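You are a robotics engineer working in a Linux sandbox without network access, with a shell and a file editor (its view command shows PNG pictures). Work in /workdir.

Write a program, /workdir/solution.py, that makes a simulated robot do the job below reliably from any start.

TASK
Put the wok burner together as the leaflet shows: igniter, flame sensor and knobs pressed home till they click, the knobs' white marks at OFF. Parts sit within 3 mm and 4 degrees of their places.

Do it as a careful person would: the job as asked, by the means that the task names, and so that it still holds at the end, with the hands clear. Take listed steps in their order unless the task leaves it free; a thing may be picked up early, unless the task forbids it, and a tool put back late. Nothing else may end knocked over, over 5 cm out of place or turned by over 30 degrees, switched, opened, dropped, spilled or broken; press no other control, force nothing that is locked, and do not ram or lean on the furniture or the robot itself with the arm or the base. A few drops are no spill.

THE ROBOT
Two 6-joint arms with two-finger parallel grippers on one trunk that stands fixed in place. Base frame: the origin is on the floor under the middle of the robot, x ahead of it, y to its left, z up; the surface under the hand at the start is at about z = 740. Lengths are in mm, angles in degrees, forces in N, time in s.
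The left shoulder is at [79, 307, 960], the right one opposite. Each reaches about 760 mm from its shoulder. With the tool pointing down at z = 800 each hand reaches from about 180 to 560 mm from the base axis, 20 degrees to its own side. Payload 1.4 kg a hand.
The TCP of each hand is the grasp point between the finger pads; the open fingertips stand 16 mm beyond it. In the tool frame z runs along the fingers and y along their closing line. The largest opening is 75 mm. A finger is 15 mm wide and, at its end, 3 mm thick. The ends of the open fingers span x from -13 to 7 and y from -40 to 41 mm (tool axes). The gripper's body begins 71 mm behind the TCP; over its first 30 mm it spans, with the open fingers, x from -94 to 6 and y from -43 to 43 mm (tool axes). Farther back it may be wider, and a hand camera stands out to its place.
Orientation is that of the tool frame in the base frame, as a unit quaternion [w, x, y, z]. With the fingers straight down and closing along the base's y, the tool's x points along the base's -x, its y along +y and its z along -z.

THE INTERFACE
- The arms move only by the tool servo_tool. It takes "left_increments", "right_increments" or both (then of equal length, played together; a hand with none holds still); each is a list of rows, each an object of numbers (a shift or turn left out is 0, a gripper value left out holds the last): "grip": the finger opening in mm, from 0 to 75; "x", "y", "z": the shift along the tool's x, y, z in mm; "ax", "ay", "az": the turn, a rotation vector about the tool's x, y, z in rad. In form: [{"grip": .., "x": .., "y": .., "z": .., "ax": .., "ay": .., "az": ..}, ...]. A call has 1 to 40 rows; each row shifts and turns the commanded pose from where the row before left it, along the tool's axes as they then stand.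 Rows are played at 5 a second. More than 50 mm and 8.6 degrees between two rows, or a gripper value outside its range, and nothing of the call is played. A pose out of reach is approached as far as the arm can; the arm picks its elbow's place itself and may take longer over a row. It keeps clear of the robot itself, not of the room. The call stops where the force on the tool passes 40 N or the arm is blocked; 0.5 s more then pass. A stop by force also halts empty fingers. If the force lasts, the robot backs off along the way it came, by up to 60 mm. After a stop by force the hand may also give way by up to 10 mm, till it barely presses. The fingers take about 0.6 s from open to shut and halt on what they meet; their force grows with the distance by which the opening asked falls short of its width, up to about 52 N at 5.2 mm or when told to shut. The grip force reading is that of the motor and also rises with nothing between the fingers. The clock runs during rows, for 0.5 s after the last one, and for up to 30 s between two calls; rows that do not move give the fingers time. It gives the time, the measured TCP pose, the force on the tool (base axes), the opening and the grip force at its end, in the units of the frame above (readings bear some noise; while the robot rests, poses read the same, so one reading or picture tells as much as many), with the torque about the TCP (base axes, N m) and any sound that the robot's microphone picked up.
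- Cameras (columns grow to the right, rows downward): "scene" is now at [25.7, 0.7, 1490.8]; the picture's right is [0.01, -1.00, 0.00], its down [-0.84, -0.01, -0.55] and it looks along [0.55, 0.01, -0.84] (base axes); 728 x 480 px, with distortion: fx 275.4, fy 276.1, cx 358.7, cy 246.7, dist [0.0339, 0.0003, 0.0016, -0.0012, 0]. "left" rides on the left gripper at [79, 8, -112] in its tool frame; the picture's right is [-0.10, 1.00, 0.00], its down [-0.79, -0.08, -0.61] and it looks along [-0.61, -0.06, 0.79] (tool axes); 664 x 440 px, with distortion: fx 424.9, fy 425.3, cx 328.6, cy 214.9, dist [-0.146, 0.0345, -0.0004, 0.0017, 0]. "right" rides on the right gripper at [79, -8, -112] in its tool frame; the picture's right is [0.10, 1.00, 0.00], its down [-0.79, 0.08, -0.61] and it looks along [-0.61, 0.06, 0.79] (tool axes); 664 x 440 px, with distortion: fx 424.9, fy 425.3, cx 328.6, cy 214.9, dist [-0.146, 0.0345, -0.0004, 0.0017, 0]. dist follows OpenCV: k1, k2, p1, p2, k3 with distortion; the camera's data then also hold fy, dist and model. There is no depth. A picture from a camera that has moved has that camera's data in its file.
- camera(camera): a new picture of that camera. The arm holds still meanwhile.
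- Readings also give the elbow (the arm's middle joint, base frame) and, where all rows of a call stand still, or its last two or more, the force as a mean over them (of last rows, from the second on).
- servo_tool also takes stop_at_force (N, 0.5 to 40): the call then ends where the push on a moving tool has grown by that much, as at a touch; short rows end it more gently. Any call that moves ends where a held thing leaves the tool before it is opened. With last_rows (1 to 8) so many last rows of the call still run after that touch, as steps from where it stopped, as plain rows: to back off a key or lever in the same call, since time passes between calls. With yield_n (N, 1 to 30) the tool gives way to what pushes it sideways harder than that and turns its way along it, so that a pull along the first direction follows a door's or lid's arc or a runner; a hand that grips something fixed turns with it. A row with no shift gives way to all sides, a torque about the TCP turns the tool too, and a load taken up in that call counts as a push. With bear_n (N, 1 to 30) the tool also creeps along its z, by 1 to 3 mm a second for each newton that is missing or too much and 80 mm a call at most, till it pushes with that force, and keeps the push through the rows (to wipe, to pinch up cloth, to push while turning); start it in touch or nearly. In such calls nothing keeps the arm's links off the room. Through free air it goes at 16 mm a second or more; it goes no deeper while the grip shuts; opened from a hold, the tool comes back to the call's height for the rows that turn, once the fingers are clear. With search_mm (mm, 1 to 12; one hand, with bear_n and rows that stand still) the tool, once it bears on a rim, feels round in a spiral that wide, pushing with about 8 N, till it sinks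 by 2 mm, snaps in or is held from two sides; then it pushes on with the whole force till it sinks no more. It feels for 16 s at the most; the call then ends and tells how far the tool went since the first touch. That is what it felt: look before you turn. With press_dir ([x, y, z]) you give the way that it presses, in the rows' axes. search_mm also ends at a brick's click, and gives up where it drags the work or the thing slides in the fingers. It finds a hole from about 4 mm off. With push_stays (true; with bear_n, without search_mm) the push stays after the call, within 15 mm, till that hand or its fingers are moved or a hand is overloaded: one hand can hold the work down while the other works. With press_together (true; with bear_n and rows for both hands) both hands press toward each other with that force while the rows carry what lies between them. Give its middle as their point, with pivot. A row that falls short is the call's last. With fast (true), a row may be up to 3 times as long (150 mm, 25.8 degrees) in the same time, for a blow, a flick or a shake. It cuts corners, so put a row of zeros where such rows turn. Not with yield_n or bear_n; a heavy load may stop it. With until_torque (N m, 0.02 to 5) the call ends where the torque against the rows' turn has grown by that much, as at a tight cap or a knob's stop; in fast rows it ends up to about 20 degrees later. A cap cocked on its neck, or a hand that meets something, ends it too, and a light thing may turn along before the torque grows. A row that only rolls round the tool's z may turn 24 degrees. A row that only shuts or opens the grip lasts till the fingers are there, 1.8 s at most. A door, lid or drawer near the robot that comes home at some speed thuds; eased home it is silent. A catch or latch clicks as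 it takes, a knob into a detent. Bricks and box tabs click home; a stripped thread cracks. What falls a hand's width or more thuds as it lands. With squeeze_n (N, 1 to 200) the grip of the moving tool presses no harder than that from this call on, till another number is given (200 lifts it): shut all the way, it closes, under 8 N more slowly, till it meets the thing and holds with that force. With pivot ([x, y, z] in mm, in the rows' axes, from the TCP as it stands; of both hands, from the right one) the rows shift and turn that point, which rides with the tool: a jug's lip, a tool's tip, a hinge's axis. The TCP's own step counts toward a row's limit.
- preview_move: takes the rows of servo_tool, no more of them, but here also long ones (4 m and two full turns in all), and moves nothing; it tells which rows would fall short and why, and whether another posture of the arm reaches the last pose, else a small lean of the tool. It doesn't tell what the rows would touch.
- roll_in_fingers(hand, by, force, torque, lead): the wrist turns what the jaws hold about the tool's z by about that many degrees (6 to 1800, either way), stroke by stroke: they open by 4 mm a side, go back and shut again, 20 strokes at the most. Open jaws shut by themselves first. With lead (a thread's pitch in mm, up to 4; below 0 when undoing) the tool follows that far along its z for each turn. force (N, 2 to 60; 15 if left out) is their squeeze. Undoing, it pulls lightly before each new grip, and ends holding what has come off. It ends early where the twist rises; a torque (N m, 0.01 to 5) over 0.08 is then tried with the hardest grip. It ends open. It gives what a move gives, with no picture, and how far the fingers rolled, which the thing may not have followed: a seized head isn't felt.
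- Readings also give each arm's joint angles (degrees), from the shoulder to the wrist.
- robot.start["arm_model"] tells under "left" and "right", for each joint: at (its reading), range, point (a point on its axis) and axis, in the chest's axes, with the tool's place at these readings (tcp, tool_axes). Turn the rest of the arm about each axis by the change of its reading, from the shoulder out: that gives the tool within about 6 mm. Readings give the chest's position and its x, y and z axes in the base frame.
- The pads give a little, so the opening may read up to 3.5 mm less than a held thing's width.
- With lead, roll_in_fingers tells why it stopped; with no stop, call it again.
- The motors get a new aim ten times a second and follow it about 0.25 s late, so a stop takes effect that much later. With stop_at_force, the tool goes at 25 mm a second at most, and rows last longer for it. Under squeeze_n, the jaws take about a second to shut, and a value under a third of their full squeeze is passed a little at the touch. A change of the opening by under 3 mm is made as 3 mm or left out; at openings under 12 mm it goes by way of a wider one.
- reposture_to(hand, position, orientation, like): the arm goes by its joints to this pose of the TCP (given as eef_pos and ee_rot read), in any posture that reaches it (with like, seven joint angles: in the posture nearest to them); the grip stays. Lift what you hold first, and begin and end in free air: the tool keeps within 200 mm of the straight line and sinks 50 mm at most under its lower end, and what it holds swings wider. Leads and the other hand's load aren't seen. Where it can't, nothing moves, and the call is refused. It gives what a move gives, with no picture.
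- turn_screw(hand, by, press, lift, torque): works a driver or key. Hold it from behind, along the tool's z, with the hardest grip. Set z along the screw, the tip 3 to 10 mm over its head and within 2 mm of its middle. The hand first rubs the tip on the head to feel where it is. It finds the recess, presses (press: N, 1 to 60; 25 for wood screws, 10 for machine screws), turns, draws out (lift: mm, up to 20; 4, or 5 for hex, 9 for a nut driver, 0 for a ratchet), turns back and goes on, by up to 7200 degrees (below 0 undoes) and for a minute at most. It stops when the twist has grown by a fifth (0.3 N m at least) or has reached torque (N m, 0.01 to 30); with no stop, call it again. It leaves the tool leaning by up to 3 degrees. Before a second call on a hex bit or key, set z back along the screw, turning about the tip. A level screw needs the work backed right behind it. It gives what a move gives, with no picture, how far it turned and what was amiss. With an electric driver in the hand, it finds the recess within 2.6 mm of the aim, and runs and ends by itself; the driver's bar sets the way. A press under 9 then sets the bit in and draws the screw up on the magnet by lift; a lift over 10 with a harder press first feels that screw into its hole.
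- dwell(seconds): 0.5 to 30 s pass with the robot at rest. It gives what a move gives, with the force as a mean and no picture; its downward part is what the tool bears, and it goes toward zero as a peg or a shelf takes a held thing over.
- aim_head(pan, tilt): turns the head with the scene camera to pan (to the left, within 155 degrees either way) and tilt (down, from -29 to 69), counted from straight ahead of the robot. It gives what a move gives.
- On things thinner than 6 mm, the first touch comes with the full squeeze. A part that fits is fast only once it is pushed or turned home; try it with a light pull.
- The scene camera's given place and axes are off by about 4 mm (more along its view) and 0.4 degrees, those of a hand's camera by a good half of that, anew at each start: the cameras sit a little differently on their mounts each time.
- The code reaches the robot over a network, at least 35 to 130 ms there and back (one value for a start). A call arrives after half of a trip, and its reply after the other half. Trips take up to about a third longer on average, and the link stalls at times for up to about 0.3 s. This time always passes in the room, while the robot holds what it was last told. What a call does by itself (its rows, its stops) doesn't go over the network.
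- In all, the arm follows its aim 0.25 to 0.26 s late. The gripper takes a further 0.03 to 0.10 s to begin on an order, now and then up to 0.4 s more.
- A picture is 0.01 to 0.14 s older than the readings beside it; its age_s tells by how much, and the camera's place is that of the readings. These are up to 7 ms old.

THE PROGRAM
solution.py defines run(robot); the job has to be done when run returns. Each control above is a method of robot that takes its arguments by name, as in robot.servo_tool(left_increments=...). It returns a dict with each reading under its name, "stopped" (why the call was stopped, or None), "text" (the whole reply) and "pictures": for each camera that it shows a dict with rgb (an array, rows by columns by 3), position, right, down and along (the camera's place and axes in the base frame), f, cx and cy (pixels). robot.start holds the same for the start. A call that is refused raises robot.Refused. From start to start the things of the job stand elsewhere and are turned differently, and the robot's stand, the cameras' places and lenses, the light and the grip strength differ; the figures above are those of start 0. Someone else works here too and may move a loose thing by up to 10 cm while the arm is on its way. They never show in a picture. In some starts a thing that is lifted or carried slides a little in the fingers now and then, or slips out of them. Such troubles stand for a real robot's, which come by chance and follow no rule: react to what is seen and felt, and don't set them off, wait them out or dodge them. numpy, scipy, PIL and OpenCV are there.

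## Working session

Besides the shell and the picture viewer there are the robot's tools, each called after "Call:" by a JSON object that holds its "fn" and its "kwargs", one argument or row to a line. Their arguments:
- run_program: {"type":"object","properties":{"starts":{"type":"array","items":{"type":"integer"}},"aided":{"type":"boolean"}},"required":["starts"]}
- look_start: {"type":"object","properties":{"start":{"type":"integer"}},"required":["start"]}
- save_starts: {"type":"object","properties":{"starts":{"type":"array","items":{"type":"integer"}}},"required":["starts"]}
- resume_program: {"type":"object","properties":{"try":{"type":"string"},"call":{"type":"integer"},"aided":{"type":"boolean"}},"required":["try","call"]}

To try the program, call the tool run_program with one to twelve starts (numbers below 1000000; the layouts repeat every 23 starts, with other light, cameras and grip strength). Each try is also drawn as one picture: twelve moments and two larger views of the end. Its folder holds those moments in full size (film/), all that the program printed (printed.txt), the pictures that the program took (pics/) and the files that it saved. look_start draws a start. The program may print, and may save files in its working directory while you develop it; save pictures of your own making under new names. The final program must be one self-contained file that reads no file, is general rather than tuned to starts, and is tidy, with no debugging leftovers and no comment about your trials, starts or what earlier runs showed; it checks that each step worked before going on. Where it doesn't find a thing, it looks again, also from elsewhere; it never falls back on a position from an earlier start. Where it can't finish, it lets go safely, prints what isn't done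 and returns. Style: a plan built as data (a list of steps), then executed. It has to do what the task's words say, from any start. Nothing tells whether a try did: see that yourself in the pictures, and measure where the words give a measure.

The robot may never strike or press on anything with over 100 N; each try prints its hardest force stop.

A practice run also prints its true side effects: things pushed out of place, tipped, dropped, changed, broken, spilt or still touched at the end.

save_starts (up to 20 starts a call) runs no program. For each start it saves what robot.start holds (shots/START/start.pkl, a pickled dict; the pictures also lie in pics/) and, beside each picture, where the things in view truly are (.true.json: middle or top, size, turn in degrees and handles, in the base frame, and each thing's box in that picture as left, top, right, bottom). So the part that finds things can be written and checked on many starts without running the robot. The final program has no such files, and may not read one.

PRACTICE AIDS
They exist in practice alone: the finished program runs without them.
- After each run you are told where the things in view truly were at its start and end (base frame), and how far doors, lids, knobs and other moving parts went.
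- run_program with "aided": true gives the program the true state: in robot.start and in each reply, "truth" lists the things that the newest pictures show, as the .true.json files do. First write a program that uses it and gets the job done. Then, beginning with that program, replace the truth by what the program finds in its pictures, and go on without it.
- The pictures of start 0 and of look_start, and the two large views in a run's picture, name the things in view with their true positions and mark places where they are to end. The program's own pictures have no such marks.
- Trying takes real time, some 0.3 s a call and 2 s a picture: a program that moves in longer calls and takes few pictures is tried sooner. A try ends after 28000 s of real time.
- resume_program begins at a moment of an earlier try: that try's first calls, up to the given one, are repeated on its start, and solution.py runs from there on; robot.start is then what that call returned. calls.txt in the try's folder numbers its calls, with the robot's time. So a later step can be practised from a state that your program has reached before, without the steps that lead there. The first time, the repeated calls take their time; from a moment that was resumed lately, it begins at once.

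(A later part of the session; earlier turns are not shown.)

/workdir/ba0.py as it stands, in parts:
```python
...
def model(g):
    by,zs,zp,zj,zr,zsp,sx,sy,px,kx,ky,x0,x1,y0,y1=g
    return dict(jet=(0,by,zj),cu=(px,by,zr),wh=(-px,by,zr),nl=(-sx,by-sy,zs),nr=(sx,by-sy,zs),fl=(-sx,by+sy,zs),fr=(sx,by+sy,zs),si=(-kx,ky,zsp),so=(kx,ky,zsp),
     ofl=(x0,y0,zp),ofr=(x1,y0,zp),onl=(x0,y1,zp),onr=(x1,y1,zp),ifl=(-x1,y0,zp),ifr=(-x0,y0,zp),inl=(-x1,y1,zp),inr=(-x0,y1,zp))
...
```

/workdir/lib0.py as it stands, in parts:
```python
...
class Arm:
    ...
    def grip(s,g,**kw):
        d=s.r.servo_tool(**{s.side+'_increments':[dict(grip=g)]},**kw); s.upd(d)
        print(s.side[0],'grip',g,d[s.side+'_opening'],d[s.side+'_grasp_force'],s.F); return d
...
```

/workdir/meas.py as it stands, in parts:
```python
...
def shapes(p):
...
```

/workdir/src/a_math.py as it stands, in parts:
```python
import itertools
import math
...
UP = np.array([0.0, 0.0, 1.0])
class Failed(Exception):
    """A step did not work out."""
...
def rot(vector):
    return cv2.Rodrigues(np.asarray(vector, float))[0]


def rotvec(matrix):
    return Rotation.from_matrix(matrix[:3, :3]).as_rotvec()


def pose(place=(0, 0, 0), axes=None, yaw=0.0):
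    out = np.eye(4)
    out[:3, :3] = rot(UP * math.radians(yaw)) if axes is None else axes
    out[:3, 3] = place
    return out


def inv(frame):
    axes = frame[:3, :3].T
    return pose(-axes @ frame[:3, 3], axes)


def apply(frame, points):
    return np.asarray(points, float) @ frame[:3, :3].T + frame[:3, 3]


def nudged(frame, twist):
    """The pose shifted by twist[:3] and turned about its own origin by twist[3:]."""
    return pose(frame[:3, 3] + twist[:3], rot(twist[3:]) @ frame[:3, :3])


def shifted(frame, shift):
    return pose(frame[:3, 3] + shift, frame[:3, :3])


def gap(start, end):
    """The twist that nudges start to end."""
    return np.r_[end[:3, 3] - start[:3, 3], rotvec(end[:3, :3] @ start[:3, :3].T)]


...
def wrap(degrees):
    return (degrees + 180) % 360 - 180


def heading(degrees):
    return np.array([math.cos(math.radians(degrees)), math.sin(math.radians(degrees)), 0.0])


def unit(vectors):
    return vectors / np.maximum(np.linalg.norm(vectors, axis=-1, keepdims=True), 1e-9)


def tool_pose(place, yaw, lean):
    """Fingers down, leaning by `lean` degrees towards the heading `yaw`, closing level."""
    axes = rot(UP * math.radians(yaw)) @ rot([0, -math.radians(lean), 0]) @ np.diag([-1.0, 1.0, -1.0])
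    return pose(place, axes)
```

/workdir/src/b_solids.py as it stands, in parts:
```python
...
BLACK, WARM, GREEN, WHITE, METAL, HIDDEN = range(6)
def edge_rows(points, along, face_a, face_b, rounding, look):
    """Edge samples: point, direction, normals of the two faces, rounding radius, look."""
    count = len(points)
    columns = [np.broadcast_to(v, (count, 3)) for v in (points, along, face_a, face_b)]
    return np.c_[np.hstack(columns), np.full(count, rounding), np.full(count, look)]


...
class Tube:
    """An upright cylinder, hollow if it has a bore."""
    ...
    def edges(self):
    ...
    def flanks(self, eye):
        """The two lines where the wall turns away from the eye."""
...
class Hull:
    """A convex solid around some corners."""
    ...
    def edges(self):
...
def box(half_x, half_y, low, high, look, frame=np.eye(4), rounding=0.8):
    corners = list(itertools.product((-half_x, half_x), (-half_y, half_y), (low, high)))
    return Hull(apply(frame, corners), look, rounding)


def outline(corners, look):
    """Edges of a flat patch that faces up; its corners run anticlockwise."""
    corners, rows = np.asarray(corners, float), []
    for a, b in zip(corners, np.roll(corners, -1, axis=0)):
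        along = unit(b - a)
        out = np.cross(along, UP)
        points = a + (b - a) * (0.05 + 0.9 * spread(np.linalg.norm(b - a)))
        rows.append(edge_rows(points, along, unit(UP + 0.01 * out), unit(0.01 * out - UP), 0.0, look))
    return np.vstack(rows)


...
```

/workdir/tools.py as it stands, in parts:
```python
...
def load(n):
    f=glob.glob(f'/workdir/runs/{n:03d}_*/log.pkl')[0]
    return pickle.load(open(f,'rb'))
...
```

```bash
cd /workdir && python - <<'E'
s=open('src/b_solids.py').read()
i=s.index('def outline(');s=s[:i]
s+='''def stroke(corners, facing, look):
    """The border of a flat patch; seen from the side that it faces, the patch lies on the left."""
    corners, rows = np.asarray(corners, float), []
    for a, b in zip(corners, corners[1:]):
        along = unit(b - a)
        out = unit(np.cross(along, facing))
        points = a + (b - a) * (0.05 + 0.9 * spread(np.linalg.norm(b - a)))
        rows.append(edge_rows(points, along, unit(0.01 * out + facing), unit(0.01 * out - facing), 0.0, look))
    return np.vstack(rows)


def rectangle(x0, x1, y0, y1, height, look):
    return stroke([(x, y, height) for x, y in ((x0, y0), (x1, y0), (x1, y1), (x0, y1), (x0, y0))], UP, look)


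Contour = namedtuple("Contour", "place along out look is_outline")


class Shape:
    """Solids and painted borders that belong together, true to within `tolerance`."""

    def __init__(self, solids, borders=(), tolerance=0.15):
        self.solids, self.tolerance = solids, tolerance
        shown = [solid for solid in solids if solid.look != HIDDEN]
        self.tubes = [solid for solid in shown if isinstance(solid, Tube) and solid.high - solid.low > 4]
        self.rows = np.vstack([solid.edges() for solid in shown] + list(borders))
        self.points = np.vstack([solid.edges() for solid in solids] + list(borders))[:, :3]
        self.middle = (self.points.min(0) + self.points.max(0)) / 2
        self.reach = np.linalg.norm(self.points - self.middle, axis=1).max() + 3
        self.top = self.points[:, 2].max()

    def contour(self, frame, others=()):
        """The edge points that an eye at the origin sees of the shape at `frame`, among other placed shapes."""
        eye = inv(frame)[:3, 3]
        rows = np.vstack([self.rows] + [tube.flanks(eye) for tube in self.tubes])
        point, along, one, two = (rows[:, k:k + 3] for k in (0, 3, 6, 9))
        sight, look = unit(eye - point), rows[:, 13].astype(int)
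        facing = np.c_[(one * sight).sum(1), (two * sight).sum(1)]
        is_outline = facing.min(1) < 0.08
        middle, out = unit(one + two), unit(np.cross(along, sight))
        out *= np.where((out * middle).sum(1) < 0, -1, 1)[:, None]
        bulge = np.where(is_outline[:, None], out, middle)
        place = point + rows[:, 12:13] * (bulge - middle / np.maximum((one * middle).sum(1), 0.3)[:, None])
        before, beside = apply(frame, point + 0.5 * bulge + 0.8 * sight), apply(frame, point + 1.5 * out)
        keep = np.flatnonzero((facing.max(1) > 0.03) & (np.abs((along * sight).sum(1)) < 0.95))
        for other, other_frame in [(self, frame), *others]:
            back = inv(other_frame)
            keep = keep[~other.blocks(apply(back, before[keep]), back[:3, 3])]
            is_outline[keep] &= ~other.blocks(apply(back, 3 * beside[keep]), back[:3, 3], look[keep])
        return Contour(apply(frame, place[keep]), along[keep] @ frame[:3, :3].T, out[keep] @ frame[:3, :3].T,
                       look[keep], (is_outline & (look != METAL))[keep])

    def blocks(self, points, eye, looks=None):
        """Which lines from the points to the eye meet a solid (of their own look, if looks are given)."""
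        way = eye - points
        t = (((self.middle - points) * way).sum(1) / (way * way).sum(1)).clip(0, 1)
        near = np.linalg.norm(points + t[:, None] * way - self.middle, axis=1) < self.reach
        out = np.zeros(len(points), bool)
        for solid in self.solids:
            asked = near if looks is None else near & (looks == solid.look)
            if asked.any():
                out[asked] |= solid.blocks(points[asked], eye)
        return out

    def distance(self, points):
        return min(solid.distance(points).min() for solid in self.solids)


'''
open('src/b_solids.py','w').write(s)
E
cat > src/c_models.py <<'E'
# ---------------------------------------------------------------- the things of the job and the hand

PLATE = 70.0
BASE_HALF = np.array([130.0, 145.0, 0.0])
BURNER = np.array([0.0, 30.0, 0.0])
SLOTS = [pose(BURNER + 105 * heading(turn) + PLATE * UP, yaw=turn) for turn in (45, 135, 225, 315)]
SPINDLES = [pose((x, -110, 74)) for x in (-55, 55)]
BASE = Shape([box(*BASE_HALF[:2], 10, PLATE - 0.3, HIDDEN), Tube(20, PLATE, 77, METAL, 0, BURNER[:2], 1.5),
              Tube(9.8, PLATE, 82, WHITE, 6.2, (-72, 30)), Tube(9.8, PLATE, 82, WARM, 6.2, (72, 30))]
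             + [box(18.5, 9.5, 0, 16, BLACK, slot) for slot in SLOTS]
             + [Tube(4, 74, 86, WARM, 0, spindle[:2, 3]) for spindle in SPINDLES]
             + [Tube(9, PLATE, 74, METAL, 0, spindle[:2, 3]) for spindle in SPINDLES],
             [rectangle(x, x + 99.3, -138, -72.7, PLATE, WHITE) for x in (-121.2, 21.9)])

TRAY_HALF, TRAY_FLOOR = np.array([135.0, 159.5]), 4.0
TRAY = Shape([box(130, 155, 0, TRAY_FLOOR - 0.3, HIDDEN)]
             + [box(2, 155, 0, 9.5, HIDDEN, pose((x, 0, 0))) for x in (-132, 132)]
             + [box(130, 2, 0, 9.5, HIDDEN, pose((0, y, 0))) for y in (-156.5, 156.5)],
             [rectangle(-135, 135, -159.5, 159.5, 10, GREEN)], tolerance=1.0)

# A grip: the width between the fingers, how low their tips go on the part, how far the tips reach past the spot that
# they hold, how far that spot lies to the side of the part's axis, and the hand's headings that suit it.
Grip = namedtuple("Grip", "width floor depth aside turns")
ANY_TURN, LENGTHWISE = tuple(range(0, 360, 15)), (0, 180)
SLOT_GRIP = Grip(19, 2.0, 9, 0, LENGTHWISE)

# A kind of part: `entry` is how deep it sinks into its seat, `press` the force that may be needed to click it home,
# `holder` what it stands in on the tray, and `stops` are places on the base where it can be left for another grip.
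Kind = namedtuple("Kind", "name shape grips entry is_round press holder stops", defaults=(True, 0, (), ()))
CUP = [Tube(10, 0, 12, GREEN, 7)]
IGNITER = Kind("igniter", Shape([Tube(6, 0, 31, WHITE, rounding=1.5), Tube(1.6, 31, 42, METAL)]),
               [Grip(12, 14.5, 8, 0, ANY_TURN)], 12, press=32, holder=CUP)
SENSOR = Kind("flame sensor", Shape([Tube(6, 0, 31, WARM, rounding=1.5), Tube(2.9, 31, 42, METAL)]),
              IGNITER.grips, 12, press=32, holder=CUP)
BODY = Kind("burner body",
            Shape([Tube(52, 0, 16, WHITE), Tube(37, 16, 23, METAL, 33), Tube(11, 16, 36, METAL, rounding=2)]),
            [Grip(22, 19, 9, 0, ANY_TURN)], 7)
OUTER_CROWN = Kind("outer crown", Shape([Tube(52, 0, 17, WARM, 38)]),
                   [Grip(14, 8, 5, aside, ANY_TURN) for aside in (-45, 45)], 7)
CAP_RING = Kind("outer cap ring", Shape([Tube(54, 7, 13, BLACK, 32.7), Tube(37, 0, 7, BLACK, 32.7)]),
                [Grip(21, 2, 7, aside, ANY_TURN) for aside in (-43.5, 43.5)], 7)
INNER_CROWN = Kind("inner crown", Shape([Tube(19, 0, 28, WARM, 12.4)]), [Grip(38, 15, 7, 0, ANY_TURN)], 20)
INNER_CAP = Kind("inner cap", Shape([Tube(21, 7, 13.4, BLACK), Tube(11, 0, 7, BLACK)]),
                 [Grip(42, 3.5, 7, 0, ANY_TURN)], 7)
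SUPPORT_ARM = [(x, y, z) for x, heights in ((-14.8, (46.7, 66)), (-60, (56.5, 62.8))) for z in heights for y in (-6, 6)]
SUPPORT = Kind("pan support", Shape([box(14.8, 6, 0, 66, BLACK), Hull(SUPPORT_ARM, BLACK)]),
               [Grip(12, 38, 16, 0, LENGTHWISE)], 16, False, holder=[box(18.6, 9.7, 0, 16, GREEN)], stops=SLOTS)
KNOB = Kind("knob", Shape([Tube(21, 0, 12.3, BLACK), box(6.4, 19.6, 10, 30, BLACK, rounding=2)],
                          [rectangle(-1.7, 1.7, 2.6, 18.6, 30, WHITE)]),
            [Grip(13, 14, 9, 0, (90, 270))], 12, False, 32,
            stops=[pose((0, -110, PLATE), yaw=turn) for turn in range(0, 360, 30)])

FINGERTIP = 15.5
# Levels of a finger in the tool frame: z, its far and near x, and its thickness.
FINGER = [(FINGERTIP, -4, 7, 2), (8, -11, 8, 3), (-18, -30, 9.2, 6.5), (-47, -55, 9.5, 19), (-72, -70, 10, 26)]
HOUSING = [box(56, 70, -105, -54, BLACK, pose((-44, 0, 0))), box(45, 45, -220, -105, HIDDEN, pose((-44, 0, 0)))]
LENS_HOUSING = box(24, 30, -24, 24, HIDDEN, pose((79, 0, -112), rot([0, -0.66, 0])))


def finger_solids(opening, margin):
    return [Hull([(x, side * (opening / 2 + y), z + margin) for z, far, near, thick in levels
                  for x in (far - margin, near + margin) for y in (-margin, thick + margin)], BLACK)
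            for side in (1, -1) for levels in (FINGER[:3], FINGER[2:])]


@functools.lru_cache(None)
def hand_bulk(opening):
    """What has to stay clear of other things."""
    return Shape(finger_solids(opening, 0) + HOUSING + [LENS_HOUSING])


@functools.lru_cache(None)
def hand_shadow(opening):
    """What the hand hides from its own camera."""
    return Shape(finger_solids(opening, 1.2) + HOUSING[:1])


def finger_borders(opening):
    far = np.array([(-10.1, 0, 9), (-20.4, 0, -4), (-28.9, 0, -18), (-38.5, 0, -33)])
    near = np.array([(8.5, 1.5, 10), (8.2, 2.9, 5), (8.1, 5.3, -9), (9.2, 6.5, -18), (9.3, 12.8, -33)])
    borders = []
    for side in (1, -1):
        for corners, facing in ((far[::-side], (0, -side, 0)), (near[::-side], (1, 0, 0))):
            borders.append(stroke((corners + [0, opening / 2, 0]) * [1, side, 1], facing, BLACK))
    return Shape([], borders)


def grip_pose(grip, turn, lean):
    """The tool's pose in the frame of the part that it holds."""
    tool = tool_pose((0, 0, 0), turn, lean)
    spot = apply(tool, (1.5 - 0.42 * grip.depth, grip.aside, FINGERTIP - grip.depth))
    lowest = apply(tool, (FINGER[0][2], 0, FINGERTIP))
    return shifted(tool, (-spot[0], -spot[1], grip.floor - lowest[2]))


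E
sed -i 's/^import itertools$/import functools\nimport itertools/' src/a_math.py
cat > src/d_picture.py <<'E'
# ---------------------------------------------------------------- pictures (all poses are in the camera's frame)

Fit = namedtuple("Fit", "frame information pull score count")


def tints(colour):
    """Lightness, warmth and greenness."""
    red, green, blue = np.moveaxis(colour, -1, 0)
    total = red + green + blue + 30
    return np.stack([np.log(total), (red - blue) / total, (green - np.maximum(red, blue)) / total], axis=-1)


def likeness(look, inside, outside):
    """From 0 to 1: how well the tints on both sides suit the outline of a thing of that look."""
    light, warm, green = np.moveaxis(inside - outside, -1, 0)
    white = np.where(outside[..., 2] > 0.05, np.minimum(-15 * green, 3 * light + 2.5), np.maximum(5 * light, -3 * light))
    return np.select([look == BLACK, look == WARM, look == GREEN], [-4 * light, 12 * warm, 25 * green], white).clip(0, 1)


class Picture:
    def __init__(self, shot):
        self.rgb = cv2.GaussianBlur(np.asarray(shot["rgb"], np.float32), (0, 0), 0.6)
        self.focal = np.array([shot["f"], shot.get("fy", shot["f"])])
        self.centre = np.array([shot["cx"], shot["cy"]])
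        self.dist = np.asarray(shot.get("dist", np.zeros(5)), float)
        self.size = np.array(self.rgb.shape[1::-1])
        self.tints = tints(self.rgb)
        self.free = np.pad(np.ones(self.size[::-1] - 4, np.uint8), 2)

    def project(self, points):
        depth = np.maximum(points[..., 2], 1e-3)
        x, y = np.clip(points[..., 0] / depth, -1.3, 1.3), np.clip(points[..., 1] / depth, -1.0, 1.0)
        k1, k2, p1, p2, k3 = self.dist
        r = x * x + y * y
        scale = 1 + r * (k1 + r * (k2 + r * k3))
        return np.stack([x * scale + 2 * p1 * x * y + p2 * (r + 2 * x * x),
                         y * scale + p1 * (r + 2 * y * y) + 2 * p2 * x * y], axis=-1) * self.focal + self.centre

    def contains(self, points, margin=4):
        pixels = self.project(points)
        return ((pixels > margin) & (pixels < self.size - 1 - margin)).all(-1) & (points[..., 2] > 20)

    def mask(self, shape, frame):
        for solid in shape.solids:
            pixels = self.project(apply(frame, solid.edges()[:, :3]))
            cv2.fillConvexPoly(self.free, cv2.convexHull(pixels.astype(np.int32)), 0)

    def rate(self, shape, frame, twists, depth):
        """How well the colours `depth` inside and outside of the shape's outline suit each nudge of the frame."""
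        contour = shape.contour(frame)
        chosen = np.flatnonzero(contour.is_outline)
        chosen = chosen[::len(chosen) // 70 + 1]
        look, turns = contour.look[chosen], Rotation.from_rotvec(twists[:, 3:]).as_matrix()
        found, free = [], 1
        for side in (-1, 1):
            arms = contour.place[chosen] + side * depth * contour.out[chosen] - frame[:3, 3]
            pixels = self.project(arms @ turns.transpose(0, 2, 1) + (frame[:3, 3] + twists[:, :3])[:, None])
            u, v = np.moveaxis((pixels + 0.5).clip(0, self.size - 1).astype(int), -1, 0)
            found.append(self.tints[v, u])
            free = free * self.free[v, u]
        coloured = np.maximum(found[0][..., 1] / 0.1, found[0][..., 2] / 0.04)
        plain = np.where((look == BLACK) | (look == WHITE), (2 - coloured).clip(0, 1), 1)
        return (likeness(look, *found) * plain * free).sum(1) / np.maximum(free.sum(1), 0.6 * len(chosen) + 1)

    def slopes(self, contour, origin):
        """For each edge point: its pixel, its outward normal, and how far a twist moves it along that normal."""
        pixels = self.project(contour.place)
        moves = np.stack([self.project(contour.place + 0.1 * axis) - pixels for axis in np.eye(3)], axis=2) / 0.1
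        normals = unit(np.einsum("nij,nj->ni", moves, contour.along)[:, ::-1] * [-1, 1])
        slopes = np.einsum("ni,nij->nj", normals, moves)
        side = np.where((slopes * contour.out).sum(1) < 0, -1, 1)[:, None]
        return pixels, normals * side, np.c_[slopes, np.cross(contour.place - origin, slopes)] * side

    def nearest_edges(self, contour, pixels, normals, scale):
        """Along each normal: the offset of the most likely edge, and how likely it is."""
        steps = np.arange(-int(3 * scale) - 3, int(3 * scale) + 4.0)
        line = pixels[:, None] + steps[:, None] * normals[:, None]
        aside = 1.3 * normals[:, None, ::-1] * [-1, 1]
        strips = [cv2.remap(self.rgb, (line + k * aside).astype(np.float32), None, cv2.INTER_LINEAR,
                            borderMode=cv2.BORDER_REPLICATE) for k in (-1, 0, 1)]
        colour = sum(strips) / 3
        step = np.linalg.norm(colour[:, 1:-3] - colour[:, 3:-1], axis=2)
        sideways = np.linalg.norm(strips[0] - strips[2], axis=2)[:, 2:-2]
        contrast = np.maximum(step - 0.7 * sideways, 0) ** 2 / (colour.mean(2)[:, 2:-2] + 12)
        suits = likeness(contour.look[:, None], tints(colour[:, :-4]), tints(colour[:, 4:]))
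        match = contrast / (contrast + 1.5) * np.where(contour.is_outline[:, None], suits, 0.4)
        before, here, after = step[:, :-2], step[:, 1:-1], step[:, 2:]
        offsets = steps[3:-3] + (0.5 * (before - after) / np.minimum(before - 2 * here + after, -1e-6)).clip(-0.5, 0.5)
        weights = match[:, 1:-1] * (here >= before) * (here > after) * np.exp(-0.5 * (offsets / scale) ** 2)
        best = np.arange(len(pixels)), weights.argmax(1)
        return offsets[best], weights[best]

    def visible(self, shape, frame, others):
        contour = shape.contour(frame, others)
        keep = self.contains(contour.place)
        return Contour(*(column[keep] for column in contour))

    def fit(self, shape, expected, covariance, others, frame, scale):
        """Draws the shape from `frame` onto the edges, first from `scale` pixels away, mindful of what was expected."""
        contour = None
        for scale in [*np.geomspace(max(scale, 1.3), 1.3, 2 + int(2.5 * math.log(max(scale, 1.3)))), 1.3]:
            if contour is None:
                contour = self.visible(shape, frame, others)
            if len(contour.place) < 8:
                return Fit(frame, np.zeros((6, 6)), np.zeros(6), 0.0, 0)
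            pixels, normals, slopes = self.slopes(contour, frame[:3, 3])
            offsets, weights = self.nearest_edges(contour, pixels, normals, scale)
            trust = weights / (0.5 * scale ** 2 + shape.tolerance ** 2 * (slopes[:, :3] ** 2).sum(1))
            information, pull = slopes.T @ (slopes * trust[:, None]), slopes.T @ (trust * offsets)
            so_far = gap(expected, frame)
            twist = covariance @ np.linalg.solve(np.eye(6) + information @ covariance, pull + information @ so_far)
            before, frame = frame, nudged(expected, twist)
            far = np.abs(slopes @ (twist - so_far)).max() > 2
            contour = None if far else contour._replace(place=apply(frame @ inv(before), contour.place))
            sure = np.minimum(weights / 0.5, 1)[is_outline] if False else None
        return None
E
python - <<'E'
s=open('/workdir/src/d_picture.py').read()
i=s.index('    def fit(')
s=s[:i]+'''    def fit(self, shape, expected, covariance, others, frame, scale):
        """Draws the shape from `frame` onto the edges, first from `scale` pixels away, mindful of what was expected."""
        drawn = None
        for scale in [*np.geomspace(scale, 1.3, 2 + int(2.5 * math.log(scale))), 1.3]:
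            if drawn is None or np.abs(gap(drawn, frame) * [1, 1, 1, 50, 50, 50]).max() > 1:
                drawn, contour = frame, self.visible(shape, frame, others)
            if len(contour.place) < 8:
                return Fit(frame, np.zeros((6, 6)), np.zeros(6), 0.0, 0)
            moved = contour._replace(place=apply(frame @ inv(drawn), contour.place))
            pixels, normals, slopes = self.slopes(moved, frame[:3, 3])
            offsets, weights = self.nearest_edges(contour, pixels, normals, scale)
            trust = weights / (0.5 * scale ** 2 + shape.tolerance ** 2 * (slopes[:, :3] ** 2).sum(1))
            information = slopes.T @ (slopes * trust[:, None])
            pull = slopes.T @ (trust * offsets) + information @ gap(expected, frame)
            twist = covariance @ np.linalg.solve(np.eye(6) + information @ covariance, pull)
            frame = nudged(expected, twist)
        found = np.minimum(weights / 0.5, 1)[contour.is_outline]
        return Fit(frame, information, pull - information @ twist, found.sum() / (len(found) + 2), len(found))

    def follow(self, shape, expected, covariance, others):
        """The best fit near the expected pose; where that is vague, poses are tried at random first."""
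        slopes = self.slopes(self.visible(shape, expected, others), expected[:3, 3])[2]
        doubt = math.sqrt(((slopes @ covariance) * slopes).sum() / max(len(slopes), 1))
        fits = [self.fit(shape, expected, covariance, others, expected, np.clip(1.5 * doubt, 2, 8))]
        if doubt > 2 and fits[0].score < 0.8:
            values, vectors = np.linalg.eigh(covariance)
            draws = np.random.default_rng(0).normal(0, 1.4, (2500, 6))
            twists = (draws * np.sqrt(values.clip(0))) @ vectors.T
            scale = np.clip(0.4 * doubt, 3, 6)
            ratings = self.rate(shape, expected, twists, scale * expected[2, 3] / self.focal[0])
            for k in np.argsort(0.002 * (draws ** 2).sum(1) - ratings)[:3]:
                fits.append(self.fit(shape, expected, covariance, others, nudged(expected, twists[k]), scale))
        return max(fits, key=lambda fit: fit.score)


'''
open('/workdir/src/d_picture.py','w').write(s)
E
cat > src/e_belief.py <<'E'
# ---------------------------------------------------------------- what is believed about poses

def sigmas(shift, turn):
    """Six standard deviations, from one or three in mm and one or three in degrees."""
    return np.r_[np.broadcast_to(shift, 3), np.radians(np.broadcast_to(turn, 3))]


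def carried(slopes, arm):
    """How a frame moves that rides at the offset `arm` on a frame that moves by `slopes`."""
    return np.vstack([slopes[:3] + np.cross(slopes[3:].T, arm).T, slopes[3:]])


def turned(frame):
    return np.kron(np.eye(2), frame[:3, :3])


class Belief:
    """A Kalman filter over the small corrections to every pose and to the arms' readings."""

    def __init__(self):
        self.mean, self.covariance = np.zeros(0), np.zeros((0, 0))

    def reserve(self, deviations):
        index = np.arange(len(deviations)) + len(self.mean)
        self.mean = np.r_[self.mean, np.zeros(len(index))]
        self.covariance = np.pad(self.covariance, (0, len(index)))
        self.fade(index, 0.0, deviations)
        return index

    def fade(self, index, kept, deviations):
        """Forgets all but the share `kept` of what is known about these corrections."""
        self.mean[index] *= kept
        self.covariance[index] *= kept
        self.covariance[:, index] *= kept
        self.covariance[index, index] += (1 - kept ** 2) * np.square(deviations)

    def learn(self, observe, fit, noise):
        """Takes in a fit of the pose that observe() gives together with its slopes."""
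        prior = self.mean
        for _ in range(3):
            frame, slopes = observe()
            spread = slopes @ self.covariance @ slopes.T + noise
            gain = self.covariance @ slopes.T @ np.linalg.inv(np.eye(6) + fit.information @ spread)
            self.mean = prior + gain @ (fit.pull - fit.information @ (gap(fit.frame, frame) + slopes @ (prior - self.mean)))
        covariance = self.covariance - gain @ fit.information @ slopes @ self.covariance
        self.covariance = (covariance + covariance.T) / 2

    def locate(self):
        """The root of all poses: the robot's base frame."""
        return np.eye(4), np.zeros((6, len(self.mean)))


class Thing:
    """A shape whose pose is estimated relative to what carries it."""

    def __init__(self, belief, shape, kind=None):
        self.belief, self.shape, self.kind = belief, shape, kind
        self.index = belief.reserve(np.zeros(6))
        self.parent, self.anchor, self.score = None, np.eye(4), None

    def put(self, parent, anchor, deviations):
        self.parent, self.anchor = parent, anchor
        self.belief.fade(self.index, 0.0, deviations)

    def local(self):
        return nudged(self.anchor, self.belief.mean[self.index])

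    def locate(self):
        """The pose, and how it changes with the belief's corrections."""
        outer, slopes = self.parent.locate()
        frame = outer @ self.local()
        slopes = carried(slopes, frame[:3, 3] - outer[:3, 3])
        slopes[:, self.index] += turned(outer)
        return frame, slopes

    def frame(self):
        return self.locate()[0]

    def relative_to(self, other):
        (frame, slopes), (outer, outer_slopes) = self.locate(), other.locate()
        return inv(outer) @ frame, turned(outer).T @ (slopes - carried(outer_slopes, frame[:3, 3] - outer[:3, 3]))

    def attach(self, parent):
        change = np.eye(len(self.belief.mean))
        self.anchor, change[self.index] = self.relative_to(parent)
        self.parent = parent
        self.belief.mean[self.index] = 0
        self.belief.covariance = change @ self.belief.covariance @ change.T

    def loosen(self, deviations, about=(0, 0, 0)):
        """Allows for a move along and around the parent's axes, through the thing's own point `about`."""
        moves = carried(np.diag(deviations), -self.local()[:3, :3] @ about)
        self.belief.covariance[np.ix_(self.index, self.index)] += moves @ moves.T


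E
cat > src/f_arm.py <<'E'
# ---------------------------------------------------------------- the arms

JOINTS = [0, 1, 3, 4, 5, 6]
STIFFNESS = np.array([80, 80, 80, 10, 10, 10.0]) * 1000
DRIFT = sigmas(1.0, 0.25)


def angle_about(axis, start, end):
    start, end = start - axis * (axis @ start), end - axis * (axis @ end)
    return math.atan2(np.linalg.det([axis, start, end]), start @ end)


class Chain:
    """Kinematics: a swivel, three parallel hinges, and two wrist joints whose axes meet."""

    def __init__(self, model, chest):
        self.at, self.limits = np.radians(model["at"])[JOINTS], np.radians(model["range"])[JOINTS]
        self.points = np.array(model["point"])[JOINTS] + chest
        self.axes = unit(np.array(model["axis"])[JOINTS])
        self.tool = pose(model["tcp"] + chest, Rotation.from_matrix(np.transpose(model["tool_axes"])).as_matrix())
        self.wrist = self.points[4] + self.axes[4] * (self.axes[4] @ (self.points[5] - self.points[4]))
        self.limits += np.radians([3, -3])
        self.limits[2, 0] = math.radians(20)

    def forward(self, joints):
        """The tool's pose, and each joint's place and axis."""
        frame, points, axes = np.eye(4), [], []
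        for point, axis, turn in zip(self.points, self.axes, joints - self.at):
            points.append(apply(frame, point))
            axes.append(frame[:3, :3] @ axis)
            turning = rot(axis * turn)
            frame = frame @ pose(point - turning @ point, turning)
        return frame @ self.tool, np.array(points), np.array(axes)

    def jacobian(self, joints):
        tool, points, axes = self.forward(joints)
        return np.c_[np.cross(axes, tool[:3, 3] - points), axes].T

    def weight(self, joints):
        """Roughly the torque in N m that the arm's own weight puts on each joint."""
        tool, points, axes = self.forward(joints)
        centres = [points[0], points[1:3].mean(0), points[2:4].mean(0), *points[3:5], apply(tool, (-44, 0, -100))]
        moments = np.cross(np.array(centres) - points[:, None], -UP) * np.array([0, 13, 10, 4, 4, 8])[:, None]
        return np.triu(np.einsum("ij,ikj->ik", axes, moments)).sum(1) / 1000

    def inverse(self, tool):
        """The joint angles for a pose, or None where it is out of reach."""
        (swivel, hinge, _, _, side, roll), (foot, shoulder, elbow, knuckle) = self.axes, self.points[:4]
        motion, turns = tool @ inv(self.tool), np.zeros(6)
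        wrist = apply(motion, self.wrist) - foot
        turns[0] = angle_about(swivel, self.wrist - foot, wrist)
        back = rot(-swivel * turns[0])
        rest = back @ motion[:3, :3]
        turns[4] = math.acos(np.clip(hinge @ rest @ roll, -1, 1)) * np.sign(angle_about(side, hinge, roll))
        turns[4] -= angle_about(side, hinge, roll)
        bent = rot(side * turns[4])
        pitch = angle_about(hinge, bent @ roll, rest @ roll)
        turns[5] = angle_about(roll, side, (rot(hinge * pitch) @ bent).T @ rest @ side)
        reach = foot + back @ wrist + rot(hinge * pitch) @ (knuckle - self.wrist) - shoulder
        upper, lower = elbow - shoulder, knuckle - elbow
        cosine = (reach @ reach - upper @ upper - lower @ lower) / (2 * math.sqrt((upper @ upper) * (lower @ lower)))
        if abs(cosine) > 1:
            return None
        turns[2] = math.acos(cosine) - angle_about(hinge, upper, lower)
        turns[1] = angle_about(hinge, upper + rot(hinge * turns[2]) @ lower, reach)
        turns[3] = pitch - turns[1] - turns[2]
        joints = (self.at + turns + math.pi) % (2 * math.pi) - math.pi
        return joints if ((joints > self.limits[:, 0]) & (joints < self.limits[:, 1])).all() else None


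class Arm:
    """One arm: its readings, the pose that it was last told (`aim`), and where its tool truly is."""

    def __init__(self, robot, belief, side):
        self.belief, self.side, self.load = belief, side, None
        self.chain = Chain(robot.start["arm_model"][side], np.array(robot.start["chest position"]))
        self.offsets = belief.reserve(np.radians(np.full(6, 1.3)))
        self.sag = belief.reserve(np.radians([0, 0.12, 0.15, 0.5, 0.5, 0]))
        self.drift = belief.reserve(DRIFT)
        self.joints = self.chain.at
        self.note(robot.start)
        self.aim = self.reading
        shot = robot.start["pictures"][side]
        axes = Rotation.from_matrix(np.c_[shot["right"], shot["down"], shot["along"]]).as_matrix()
        self.camera, self.fingers = Thing(belief, None), Thing(belief, None)
        self.camera.put(self, inv(self.reading) @ pose(shot["position"], axes), sigmas(2.0, 0.25))
        self.fingers.put(self, np.eye(4), np.zeros(6))

    def note(self, reply):
        turn = Rotation.from_quat(np.roll(reply[self.side + "_ee_rot"], -1))
        self.reading = pose(reply[self.side + "_eef_pos"], turn.as_matrix())
        self.opening = max(reply[self.side + "_opening"], 0.0)
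        before, self.joints = self.joints, np.radians(reply[self.side + "_joint angles"])[JOINTS]
        self.belief.fade(self.drift, math.exp(-np.linalg.norm(self.joints - before) / 0.5), DRIFT)
        self.bends = self.chain.jacobian(self.joints), self.chain.weight(self.joints)

    def error(self, joints, weight):
        """The motion that takes the tool from where it is read to where it is, at these joint angles."""
        bent = joints + self.belief.mean[self.offsets] + self.belief.mean[self.sag] * weight
        return self.chain.forward(bent)[0] @ inv(self.chain.forward(joints)[0])

    def locate(self):
        jacobian, weight = self.bends
        slopes = np.zeros((6, len(self.belief.mean)))
        slopes[:, self.offsets], slopes[:, self.sag], slopes[:, self.drift] = jacobian, jacobian * weight, np.eye(6)
        return nudged(self.error(self.joints, weight) @ self.reading, self.belief.mean[self.drift]), slopes

    def frame(self):
        return self.locate()[0]

    def reading_for(self, tool):
        """What the readings will be when the tool is truly at this pose, or None where it is out of reach."""
        joints = self.chain.inverse(tool)
        joints = self.joints if joints is None else joints
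        reading = inv(self.error(joints, self.chain.weight(joints))) @ tool
        return None if self.chain.inverse(reading) is None else reading

    def leaning(self, reading, force):
        """The aim that makes the soft joints push with this force while the tool stays at that reading."""
        joints = self.chain.inverse(reading)
        joints = self.joints if joints is None else joints
        bent = joints + self.chain.jacobian(joints)[:3].T @ force / STIFFNESS
        return self.chain.forward(bent)[0] @ inv(self.chain.forward(joints)[0]) @ reading

    def outward(self, place):
        """The heading from the arm's foot to a place."""
        away = place - self.chain.points[0]
        return math.degrees(math.atan2(away[1], away[0]))

    def drawn_in(self, reading):
        """The pose, drawn towards the arm's foot till it is in reach."""
        for back in range(0, 300, 2):
            nearer = shifted(reading, -back * heading(self.outward(reading[:3, 3])))
            if self.chain.inverse(nearer) is not None:
                return nearer
        raise Failed("a pose is out of reach")


E
cat > t4.py <<'E'
import pickle,time
exec(''.join(open(f'/workdir/src/{n}.py').read() for n in ('a_math','b_solids','c_models','d_picture','e_belief','f_arm')))
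np.set_printoptions(suppress=True,linewidth=200,precision=2)
class R: start=pickle.load(open('shots/3/start.pkl','rb'))
for side in ('left','right'):
    b=Belief();A=Arm(R,b,side);rng=np.random.default_rng(0);e=[];t=time.time()
    for i in range(300):
        q=np.radians([rng.uniform(-70,70),rng.uniform(0,80),rng.uniform(25,140),rng.uniform(-80,80),rng.uniform(20,160),rng.uniform(-110,110)])
        T=A.chain.forward(q)[0];r=A.chain.inverse(T)
        e.append(np.degrees(np.abs(r-q).max()) if r is not None else 99)
    print(np.percentile(e,[50,80,90,99]),(time.time()-t)/300,A.chain.weight(A.joints))
    p=Picture(R.start['pictures'][side]);f,s=A.fingers.relative_to(A.camera)
    S=finger_borders(75);print(p.follow(S,f,s@b.covariance@s.T,[])[3:],len(S.rows))
E
python t4.py
```

```text
[0.01 0.02 0.03 0.1 ] 0.0002235277493794759 [ 0.    6.23  5.46  0.17 -0.01 -0.  ]
(np.float64(0.47430621073290247), 100) 100
[0.02 0.03 0.04 0.14] 0.00023228247960408528 [ 0.    6.14  5.46  0.17 -0.01 -0.  ]
(np.float64(0.49690020338526686), 100) 100
```

```bash
cd /workdir && sed -i 's/((far\[::-side\], (0, -side, 0))/((far[::side], (0, -side, 0))/' src/c_models.py && sed -i 's/CUP = \[Tube(10, 0, 12, GREEN, 7)\]/CUP = [Tube(10, 0, 12, METAL, 7)]/; s/holder=\[box(18.6, 9.7, 0, 16, GREEN)\]/holder=[box(18.6, 9.7, 0, 16, METAL)]/' src/c_models.py
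python - <<'E'
s=open('/workdir/src/c_models.py').read()
s=s.replace('''HOUSING = [box(56, 70, -105, -54, BLACK, pose((-44, 0, 0))), box(45, 45, -220, -105, HIDDEN, pose((-44, 0, 0)))]
LENS_HOUSING = box(24, 30, -24, 24, HIDDEN, pose((79, 0, -112), rot([0, -0.66, 0])))
''','''CARRIAGE = box(56, 68, -105, -54, BLACK, pose((-44, 0, 0)))
WRIST = box(45, 45, -220, -105, HIDDEN, pose((-44, 0, 0)))
CAMERA = box(22, 30, -26, 8, HIDDEN, pose((79, 0, -112), rot([0, -0.66, 0])))
''').replace('finger_solids(opening, 0) + HOUSING + [LENS_HOUSING]','finger_solids(opening, 0) + [CARRIAGE, WRIST, CAMERA]').replace('+ HOUSING[:1]','+ [CARRIAGE]')
open('/workdir/src/c_models.py','w').write(s)
E
cat > src/g_motion.py <<'E'
# ---------------------------------------------------------------- moving

TRAVEL_HEIGHT = TABLE + 165


def eased(pose_at, step):
    """Poses along pose_at(0..1), at most `step` mm apart, with a gentle start and end."""
    samples = [pose_at(share) for share in np.linspace(0, 1, 9)]
    gaps = np.array([gap(a, b) for a, b in zip(samples, samples[1:])])
    length = 8 * max(np.linalg.norm(gaps[:, :3], axis=1).max() / step, np.linalg.norm(gaps[:, 3:], axis=1).max() / 0.12)
    count = max(1, math.ceil(1.57 * length))
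    return [pose_at((1 - math.cos(math.pi * k / count)) / 2) for k in range(1, count + 1)]


def between(start, end):
    twist = gap(start, end)
    return lambda share: nudged(start, share * twist)


class Mover:
    """Drives both arms."""

    def __init__(self, robot, belief):
        self.robot, self.sounds = robot, []
        self.arms = [Arm(robot, belief, side) for side in ("left", "right")]

    def send(self, rows):
        reply = self.robot.servo_tool(**{arm.side + "_increments": rows[arm] for arm in rows})
        for arm in self.arms:
            arm.note(reply)
        self.sounds.append(str(reply.get("sound", "")))
        if reply["stopped"]:
            for arm in rows:
                arm.aim = arm.reading
            raise Failed(f"a move was stopped: {reply['stopped']}")

    def play(self, paths):
        """Takes one arm or both through equally long lists of aims."""
        for first in range(0, max(map(len, paths.values())), 40):
            rows = {arm: [] for arm in paths}
            for arm, path in paths.items():
                for aim in path[first:first + 40]:
                    step, arm.aim = inv(arm.aim) @ aim, aim
                    rows[arm].append(dict(zip(("x", "y", "z", "ax", "ay", "az"), np.r_[step[:3, 3], rotvec(step)].tolist())))
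            self.send(rows)

    def grip(self, arm, opening):
        self.send({arm: [{"grip": float(opening)}]})

    def glide(self, arm, aim, step=6):
        self.play({arm: eased(between(arm.aim, aim), step)})

    def relax(self, arm):
        """Takes the strain off an arm that touches something."""
        self.glide(arm, arm.reading, 12)

    def steer(self, arm, tool, tolerance=0.8):
        """Brings the tool to a pose near by, against the joints' friction."""
        for _ in range(10):
            error = gap(arm.frame(), tool)
            if math.hypot(*error[:2]) < tolerance and abs(error[2]) < 2 * tolerance and np.linalg.norm(error[3:]) < 0.015:
                return
            if np.linalg.norm(gap(arm.reading, arm.aim)[:3]) > (30 if arm.load else 15):
                self.relax(arm)
                raise Failed("the hand is held up")
            self.glide(arm, arm.drawn_in(nudged(arm.aim, error * (1 if np.linalg.norm(error[:3]) > 3 else 0.7))))

    def travel(self, arm, tool):
        """Goes up, over everything on the table, and down to the pose."""
        points = hand_bulk(round(arm.opening)).points
        if arm.load:
            points = np.vstack([points, apply(arm.load.local(), arm.load.shape.points)])

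        def raised(aim):
            return arm.drawn_in(shifted(aim, max(TRAVEL_HEIGHT - apply(aim, points)[:, 2].min(), 0) * UP))

        def straight(start, end):
            return eased(lambda share: arm.drawn_in(between(start, end)(share)), 30) + [end]

        droop = np.clip(arm.aim[2, 3] - arm.reading[2, 3], 0, 20) if arm.load else 0
        goal = arm.drawn_in(shifted(arm.reading_for(tool), droop * UP))
        if math.hypot(*gap(arm.aim, goal)[:2]) < 12 and np.linalg.norm(gap(arm.aim, goal)[3:]) < 0.15:
            path = straight(arm.aim, goal)
        else:
            ends = raised(arm.aim), raised(goal)
            first, last = (arm.chain.inverse(end) for end in ends)
            across = eased(lambda share: raised(arm.chain.forward(first + share * (last - first))[0]), 40)
            path = straight(arm.aim, ends[0]) + across + [ends[1]] + straight(ends[1], goal)
        self.play({arm: path})
        if not arm.load and np.linalg.norm(gap(arm.reading, arm.aim)[:3]) > 12:
            arm.aim = arm.reading

    def park(self, arm):
        place = arm.chain.points[0] * [1, 1, 0] + (250, 0, 990)
        self.travel(arm, tool_pose(place, 0, 10))


E
cat > src/h_scene.py <<'E'
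# ---------------------------------------------------------------- seeing

SEEN, SURE = 0.45, 0.62
LYING_FLAT = sigmas((30, 30, 0.3), (0.2, 0.2, 15))


def sight_noise(shape, frame):
    """How far a fit may be off as a whole, because the shape is not quite true."""
    sight, turn = unit(frame[:3, 3]), shape.tolerance / shape.reach
    noise = np.diag(np.repeat([shape.tolerance ** 2, turn ** 2], 3))
    noise[:3, :3] += np.outer(sight, sight) * (turn * np.linalg.norm(frame[:3, 3])) ** 2
    return noise


class Scene:
    """The things that have been found, kept up to date from the hands' cameras."""

    def __init__(self, robot):
        self.robot, self.belief = robot, Belief()
        self.mover = Mover(robot, self.belief)
        self.things, self.trays, self.base, self.base_home = [], [], None, None

    def floor(self, places):
        """The height of the table or tray at these places."""
        heights = np.full(len(places), TABLE)
        for tray in self.trays:
            inside = (np.abs(apply(inv(tray.frame()), places)[:, :2]) < TRAY_HALF).all(1)
            heights[inside] = TABLE + TRAY_FLOOR
        return heights

    def surroundings(self, arm, but=None):
        to_camera = inv(arm.camera.frame())
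        return ([(hand_shadow(round(arm.opening)), inv(arm.camera.local()))]
                + [(thing.shape, to_camera @ thing.frame()) for thing in self.things if thing is not but])

    def fit(self, picture, arm, thing, others):
        expected, slopes = thing.relative_to(arm.camera)
        covariance = slopes @ self.belief.covariance @ slopes.T + sight_noise(thing.shape, expected)
        return picture.follow(thing.shape, expected, covariance, others)

    def learn(self, arm, thing, fit):
        self.belief.learn(lambda: thing.relative_to(arm.camera), fit, sight_noise(thing.shape, fit.frame))

    def track(self, picture, arm, thing, others):
        fit = self.fit(picture, arm, thing, others)
        thing.score = fit.score if fit.count >= 10 else None
        if fit.count >= 10 and fit.score > SEEN:
            self.learn(arm, thing, fit)

    def track_load(self, picture, arm):
        """A held part counts as fast in the fingers until the picture shows otherwise."""
        part, others = arm.load, self.surroundings(arm, arm.load)
        expected, about = part.relative_to(arm.camera)[0], inv(part.local())[:3, 3]
        fit = picture.fit(part.shape, expected, np.zeros((6, 6)), others, expected, 1.3)
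        part.score = fit.score
        if fit.score > SEEN and fit.pull @ np.linalg.pinv(fit.information) @ fit.pull < 0.35 * fit.count:
            return
        for looseness in (sigmas((0.7, 0.3, 0.7), (1, 2, 1)), sigmas((3, 0.5, 3), (2, 10, 2))):
            part.loosen(looseness, about)
            fit = self.fit(picture, arm, part, others)
            if fit.score > SURE:
                break
        part.score = fit.score
        if fit.score > SEEN:
            self.learn(arm, part, fit)

    def look(self, arm, gripping=False):
        """Takes a picture and updates all that it shows."""
        picture = Picture(self.robot.camera(camera=arm.side)["pictures"][arm.side])
        picture.mask(*self.surroundings(arm)[0])
        if arm.load:
            self.track_load(picture, arm)
        elif not gripping:
            arm.fingers.shape = finger_borders(arm.opening)
            self.track(picture, arm, arm.fingers, [])
        to_camera, in_view = inv(arm.camera.frame()), []
        for thing in self.things:
            if not isinstance(thing.parent, Arm):
                thing.score = None
                points = apply(to_camera @ thing.frame(), thing.shape.points)
                points = points[picture.contains(points)]
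                if len(points) > 10:
                    in_view.append(((1 / points[:, 2]).sum(), thing))
        for _, thing in sorted(in_view, key=lambda pair: -pair[0]):
            if thing.parent is self.belief:
                thing.loosen(sigmas((0.15, 0.15, 0), (0, 0, 3 / thing.shape.reach)))
            self.track(picture, arm, thing, self.surroundings(arm, thing))
        return picture

    def look_at(self, arm, place, distance, turn=0):
        """Looks at a place from about that far, as steeply as the arm can."""
        spot = apply(arm.camera.local(), distance * unit(np.array([0, -0.05, 1])))
        for lean in range(0, 60, 5):
            tool = tool_pose((0, 0, 0), arm.outward(place) + turn, lean)
            tool[:3, 3] = place - apply(tool, spot)
            tool[2, 3] = max(tool[2, 3], TRAVEL_HEIGHT)
            if arm.chain.inverse(tool) is not None:
                break
        self.mover.travel(arm, tool)
        return self.look(arm)

    def guesses(self, picture, arm, shape, centre, radius, turns):
        """Upright poses around the centre at which the picture's colours suit the shape, best first."""
        to_camera, step = inv(arm.camera.frame()), np.clip(shape.reach / 13, 2.5, 8)
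        places = np.mgrid[-radius:radius:step, -radius:radius:step, 0:1].reshape(3, -1).T + centre
        places[:, 2] = TABLE if shape.reach > 100 else self.floor(places)
        places = places[picture.contains(apply(to_camera, places + shape.middle[2] * UP))]
        tiles, rated = (places[:, :2] - centre[:2] + radius) // (50 * step) @ [100, 1], []
        for tile in np.unique(tiles):
            spots = places[tiles == tile]
            twists = np.c_[(spots - spots.mean(0)) @ to_camera[:3, :3].T, 0 * spots]
            for turn in turns:
                ratings = picture.rate(shape, to_camera @ pose(spots.mean(0), yaw=turn), twists, 0.9 * step)
                rated += [(ratings[k], spots[k], turn) for k in np.argsort(-ratings)[:25] if ratings[k] > 0.35]
        kept = []
        for _, spot, turn in sorted(rated, key=lambda entry: -entry[0]):
            if all(np.linalg.norm(spot - other) > 3 * step or abs(wrap(turn - its)) > 30 for other, its in kept):
                kept.append((spot, turn))
                yield pose(spot, yaw=turn)

    def is_taken(self, shape, frame):
        """Whether another thing of about that size is known to stand there."""
        return any(np.linalg.norm(apply(frame, shape.middle) - apply(thing.frame(), thing.shape.middle))
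                   < 0.45 * max(shape.reach, thing.shape.reach)
                   for thing in self.things if (thing.shape.reach > 100) == (shape.reach > 100))

    def search(self, picture, arm, thing, centre, radius):
        """Seeks a thing in the picture, around the centre; if it is there, it joins the known things."""
        shape, is_round = thing.shape, thing.kind and thing.kind.is_round
        turns = [0] if is_round else range(0, 180 if shape is TRAY else 360, 6 if shape.reach > 100 else 12)
        deviations = LYING_FLAT * [1, 1, 1, 1, 1, not is_round]
        others, best = self.surroundings(arm), (SURE, None, None)
        guesses = (guess for guess in self.guesses(picture, arm, shape, centre, radius, turns)
                   if not self.is_taken(shape, guess))
        for guess in itertools.islice(guesses, 8):
            thing.put(self.belief, guess, deviations)
            expected, slopes = thing.relative_to(arm.camera)
            fit = picture.fit(shape, expected, slopes @ self.belief.covariance @ slopes.T + sight_noise(shape, expected),
                              others, expected, 12 if shape is TRAY else 5)
            if fit.count >= 14:
                rating = (fit.score + picture.rate(shape, fit.frame, np.zeros((1, 6)), 1.5 + shape.reach / 100)[0]) / 2
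                best = max(best, (rating, guess, fit), key=lambda entry: entry[0])
        thing.score, guess, fit = best
        if fit is not None:
            thing.put(self.belief, guess, deviations)
            self.learn(arm, thing, fit)
            self.things.append(thing)
        return fit is not None


E
python - <<'E'
s=open('/workdir/src/f_arm.py').read()
s=s.replace('''is truly at this pose, or None where it is out of reach."""''','''is truly at this pose."""''').replace('''        reading = inv(self.error(joints, self.chain.weight(joints))) @ tool
        return None if self.chain.inverse(reading) is None else reading
''','''        return inv(self.error(joints, self.chain.weight(joints))) @ tool
''')
open('/workdir/src/f_arm.py','w').write(s)
E
cat > dev_survey.py <<'E'
def run(robot):
    import pickle
    robot=Rec(robot);scene=Scene(robot)
    L,R=scene.mover.arms
    for arm,sg in ((L,1),(R,-1)):
        scene.look_at(arm,np.array([470,sg*300.,TABLE]),480)
        scene.look_at(arm,np.array([470,sg*300.,TABLE])+[0,50,0],380,25)
        scene.look_at(arm,np.array([560,sg*300.,TABLE])+[0,50,0],380,-25)
        scene.look_at(arm,np.array([610,50.,TABLE+70]),400)
        scene.mover.park(arm)
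    robot.save()
E
cat > src/zz_rec.py <<'E'
class Rec:
    """dev: records every call"""
    def __init__(s,robot):
        s.r=robot;s.start=robot.start;s.Refused=robot.Refused;s.log=[]
    def __getattr__(s,name):
        def f(**kw):
            d=getattr(s.r,name)(**kw);e=dict(d)
            if e.get('pictures'):
                e['pictures']={k:dict(v,rgb=cv2.imencode('.png',np.asarray(v['rgb']))[1]) for k,v in e['pictures'].items()}
            s.log.append((name,kw,e));return d
        return f
    def save(s):
        import pickle
        pickle.dump((dict(s.start),s.log),open('rec.pkl','wb'))
E
cat src/[a-h]_*.py src/zz_rec.py dev_survey.py > solution.py; python t4.py; df -h /workdir | tail -1
```

```text
[0.01 0.02 0.03 0.1 ] 0.0002360081672668457 [ 0.    6.23  5.46  0.17 -0.01 -0.  ]
(np.float64(0.9336737402359219), 100) 100
[0.02 0.03 0.04 0.14] 0.00023371696472167968 [ 0.    6.14  5.46  0.17 -0.01 -0.  ]
(np.float64(0.9185601827921411), 100) 100
/dev/vda        252G  1.7G   80G   3% /
```

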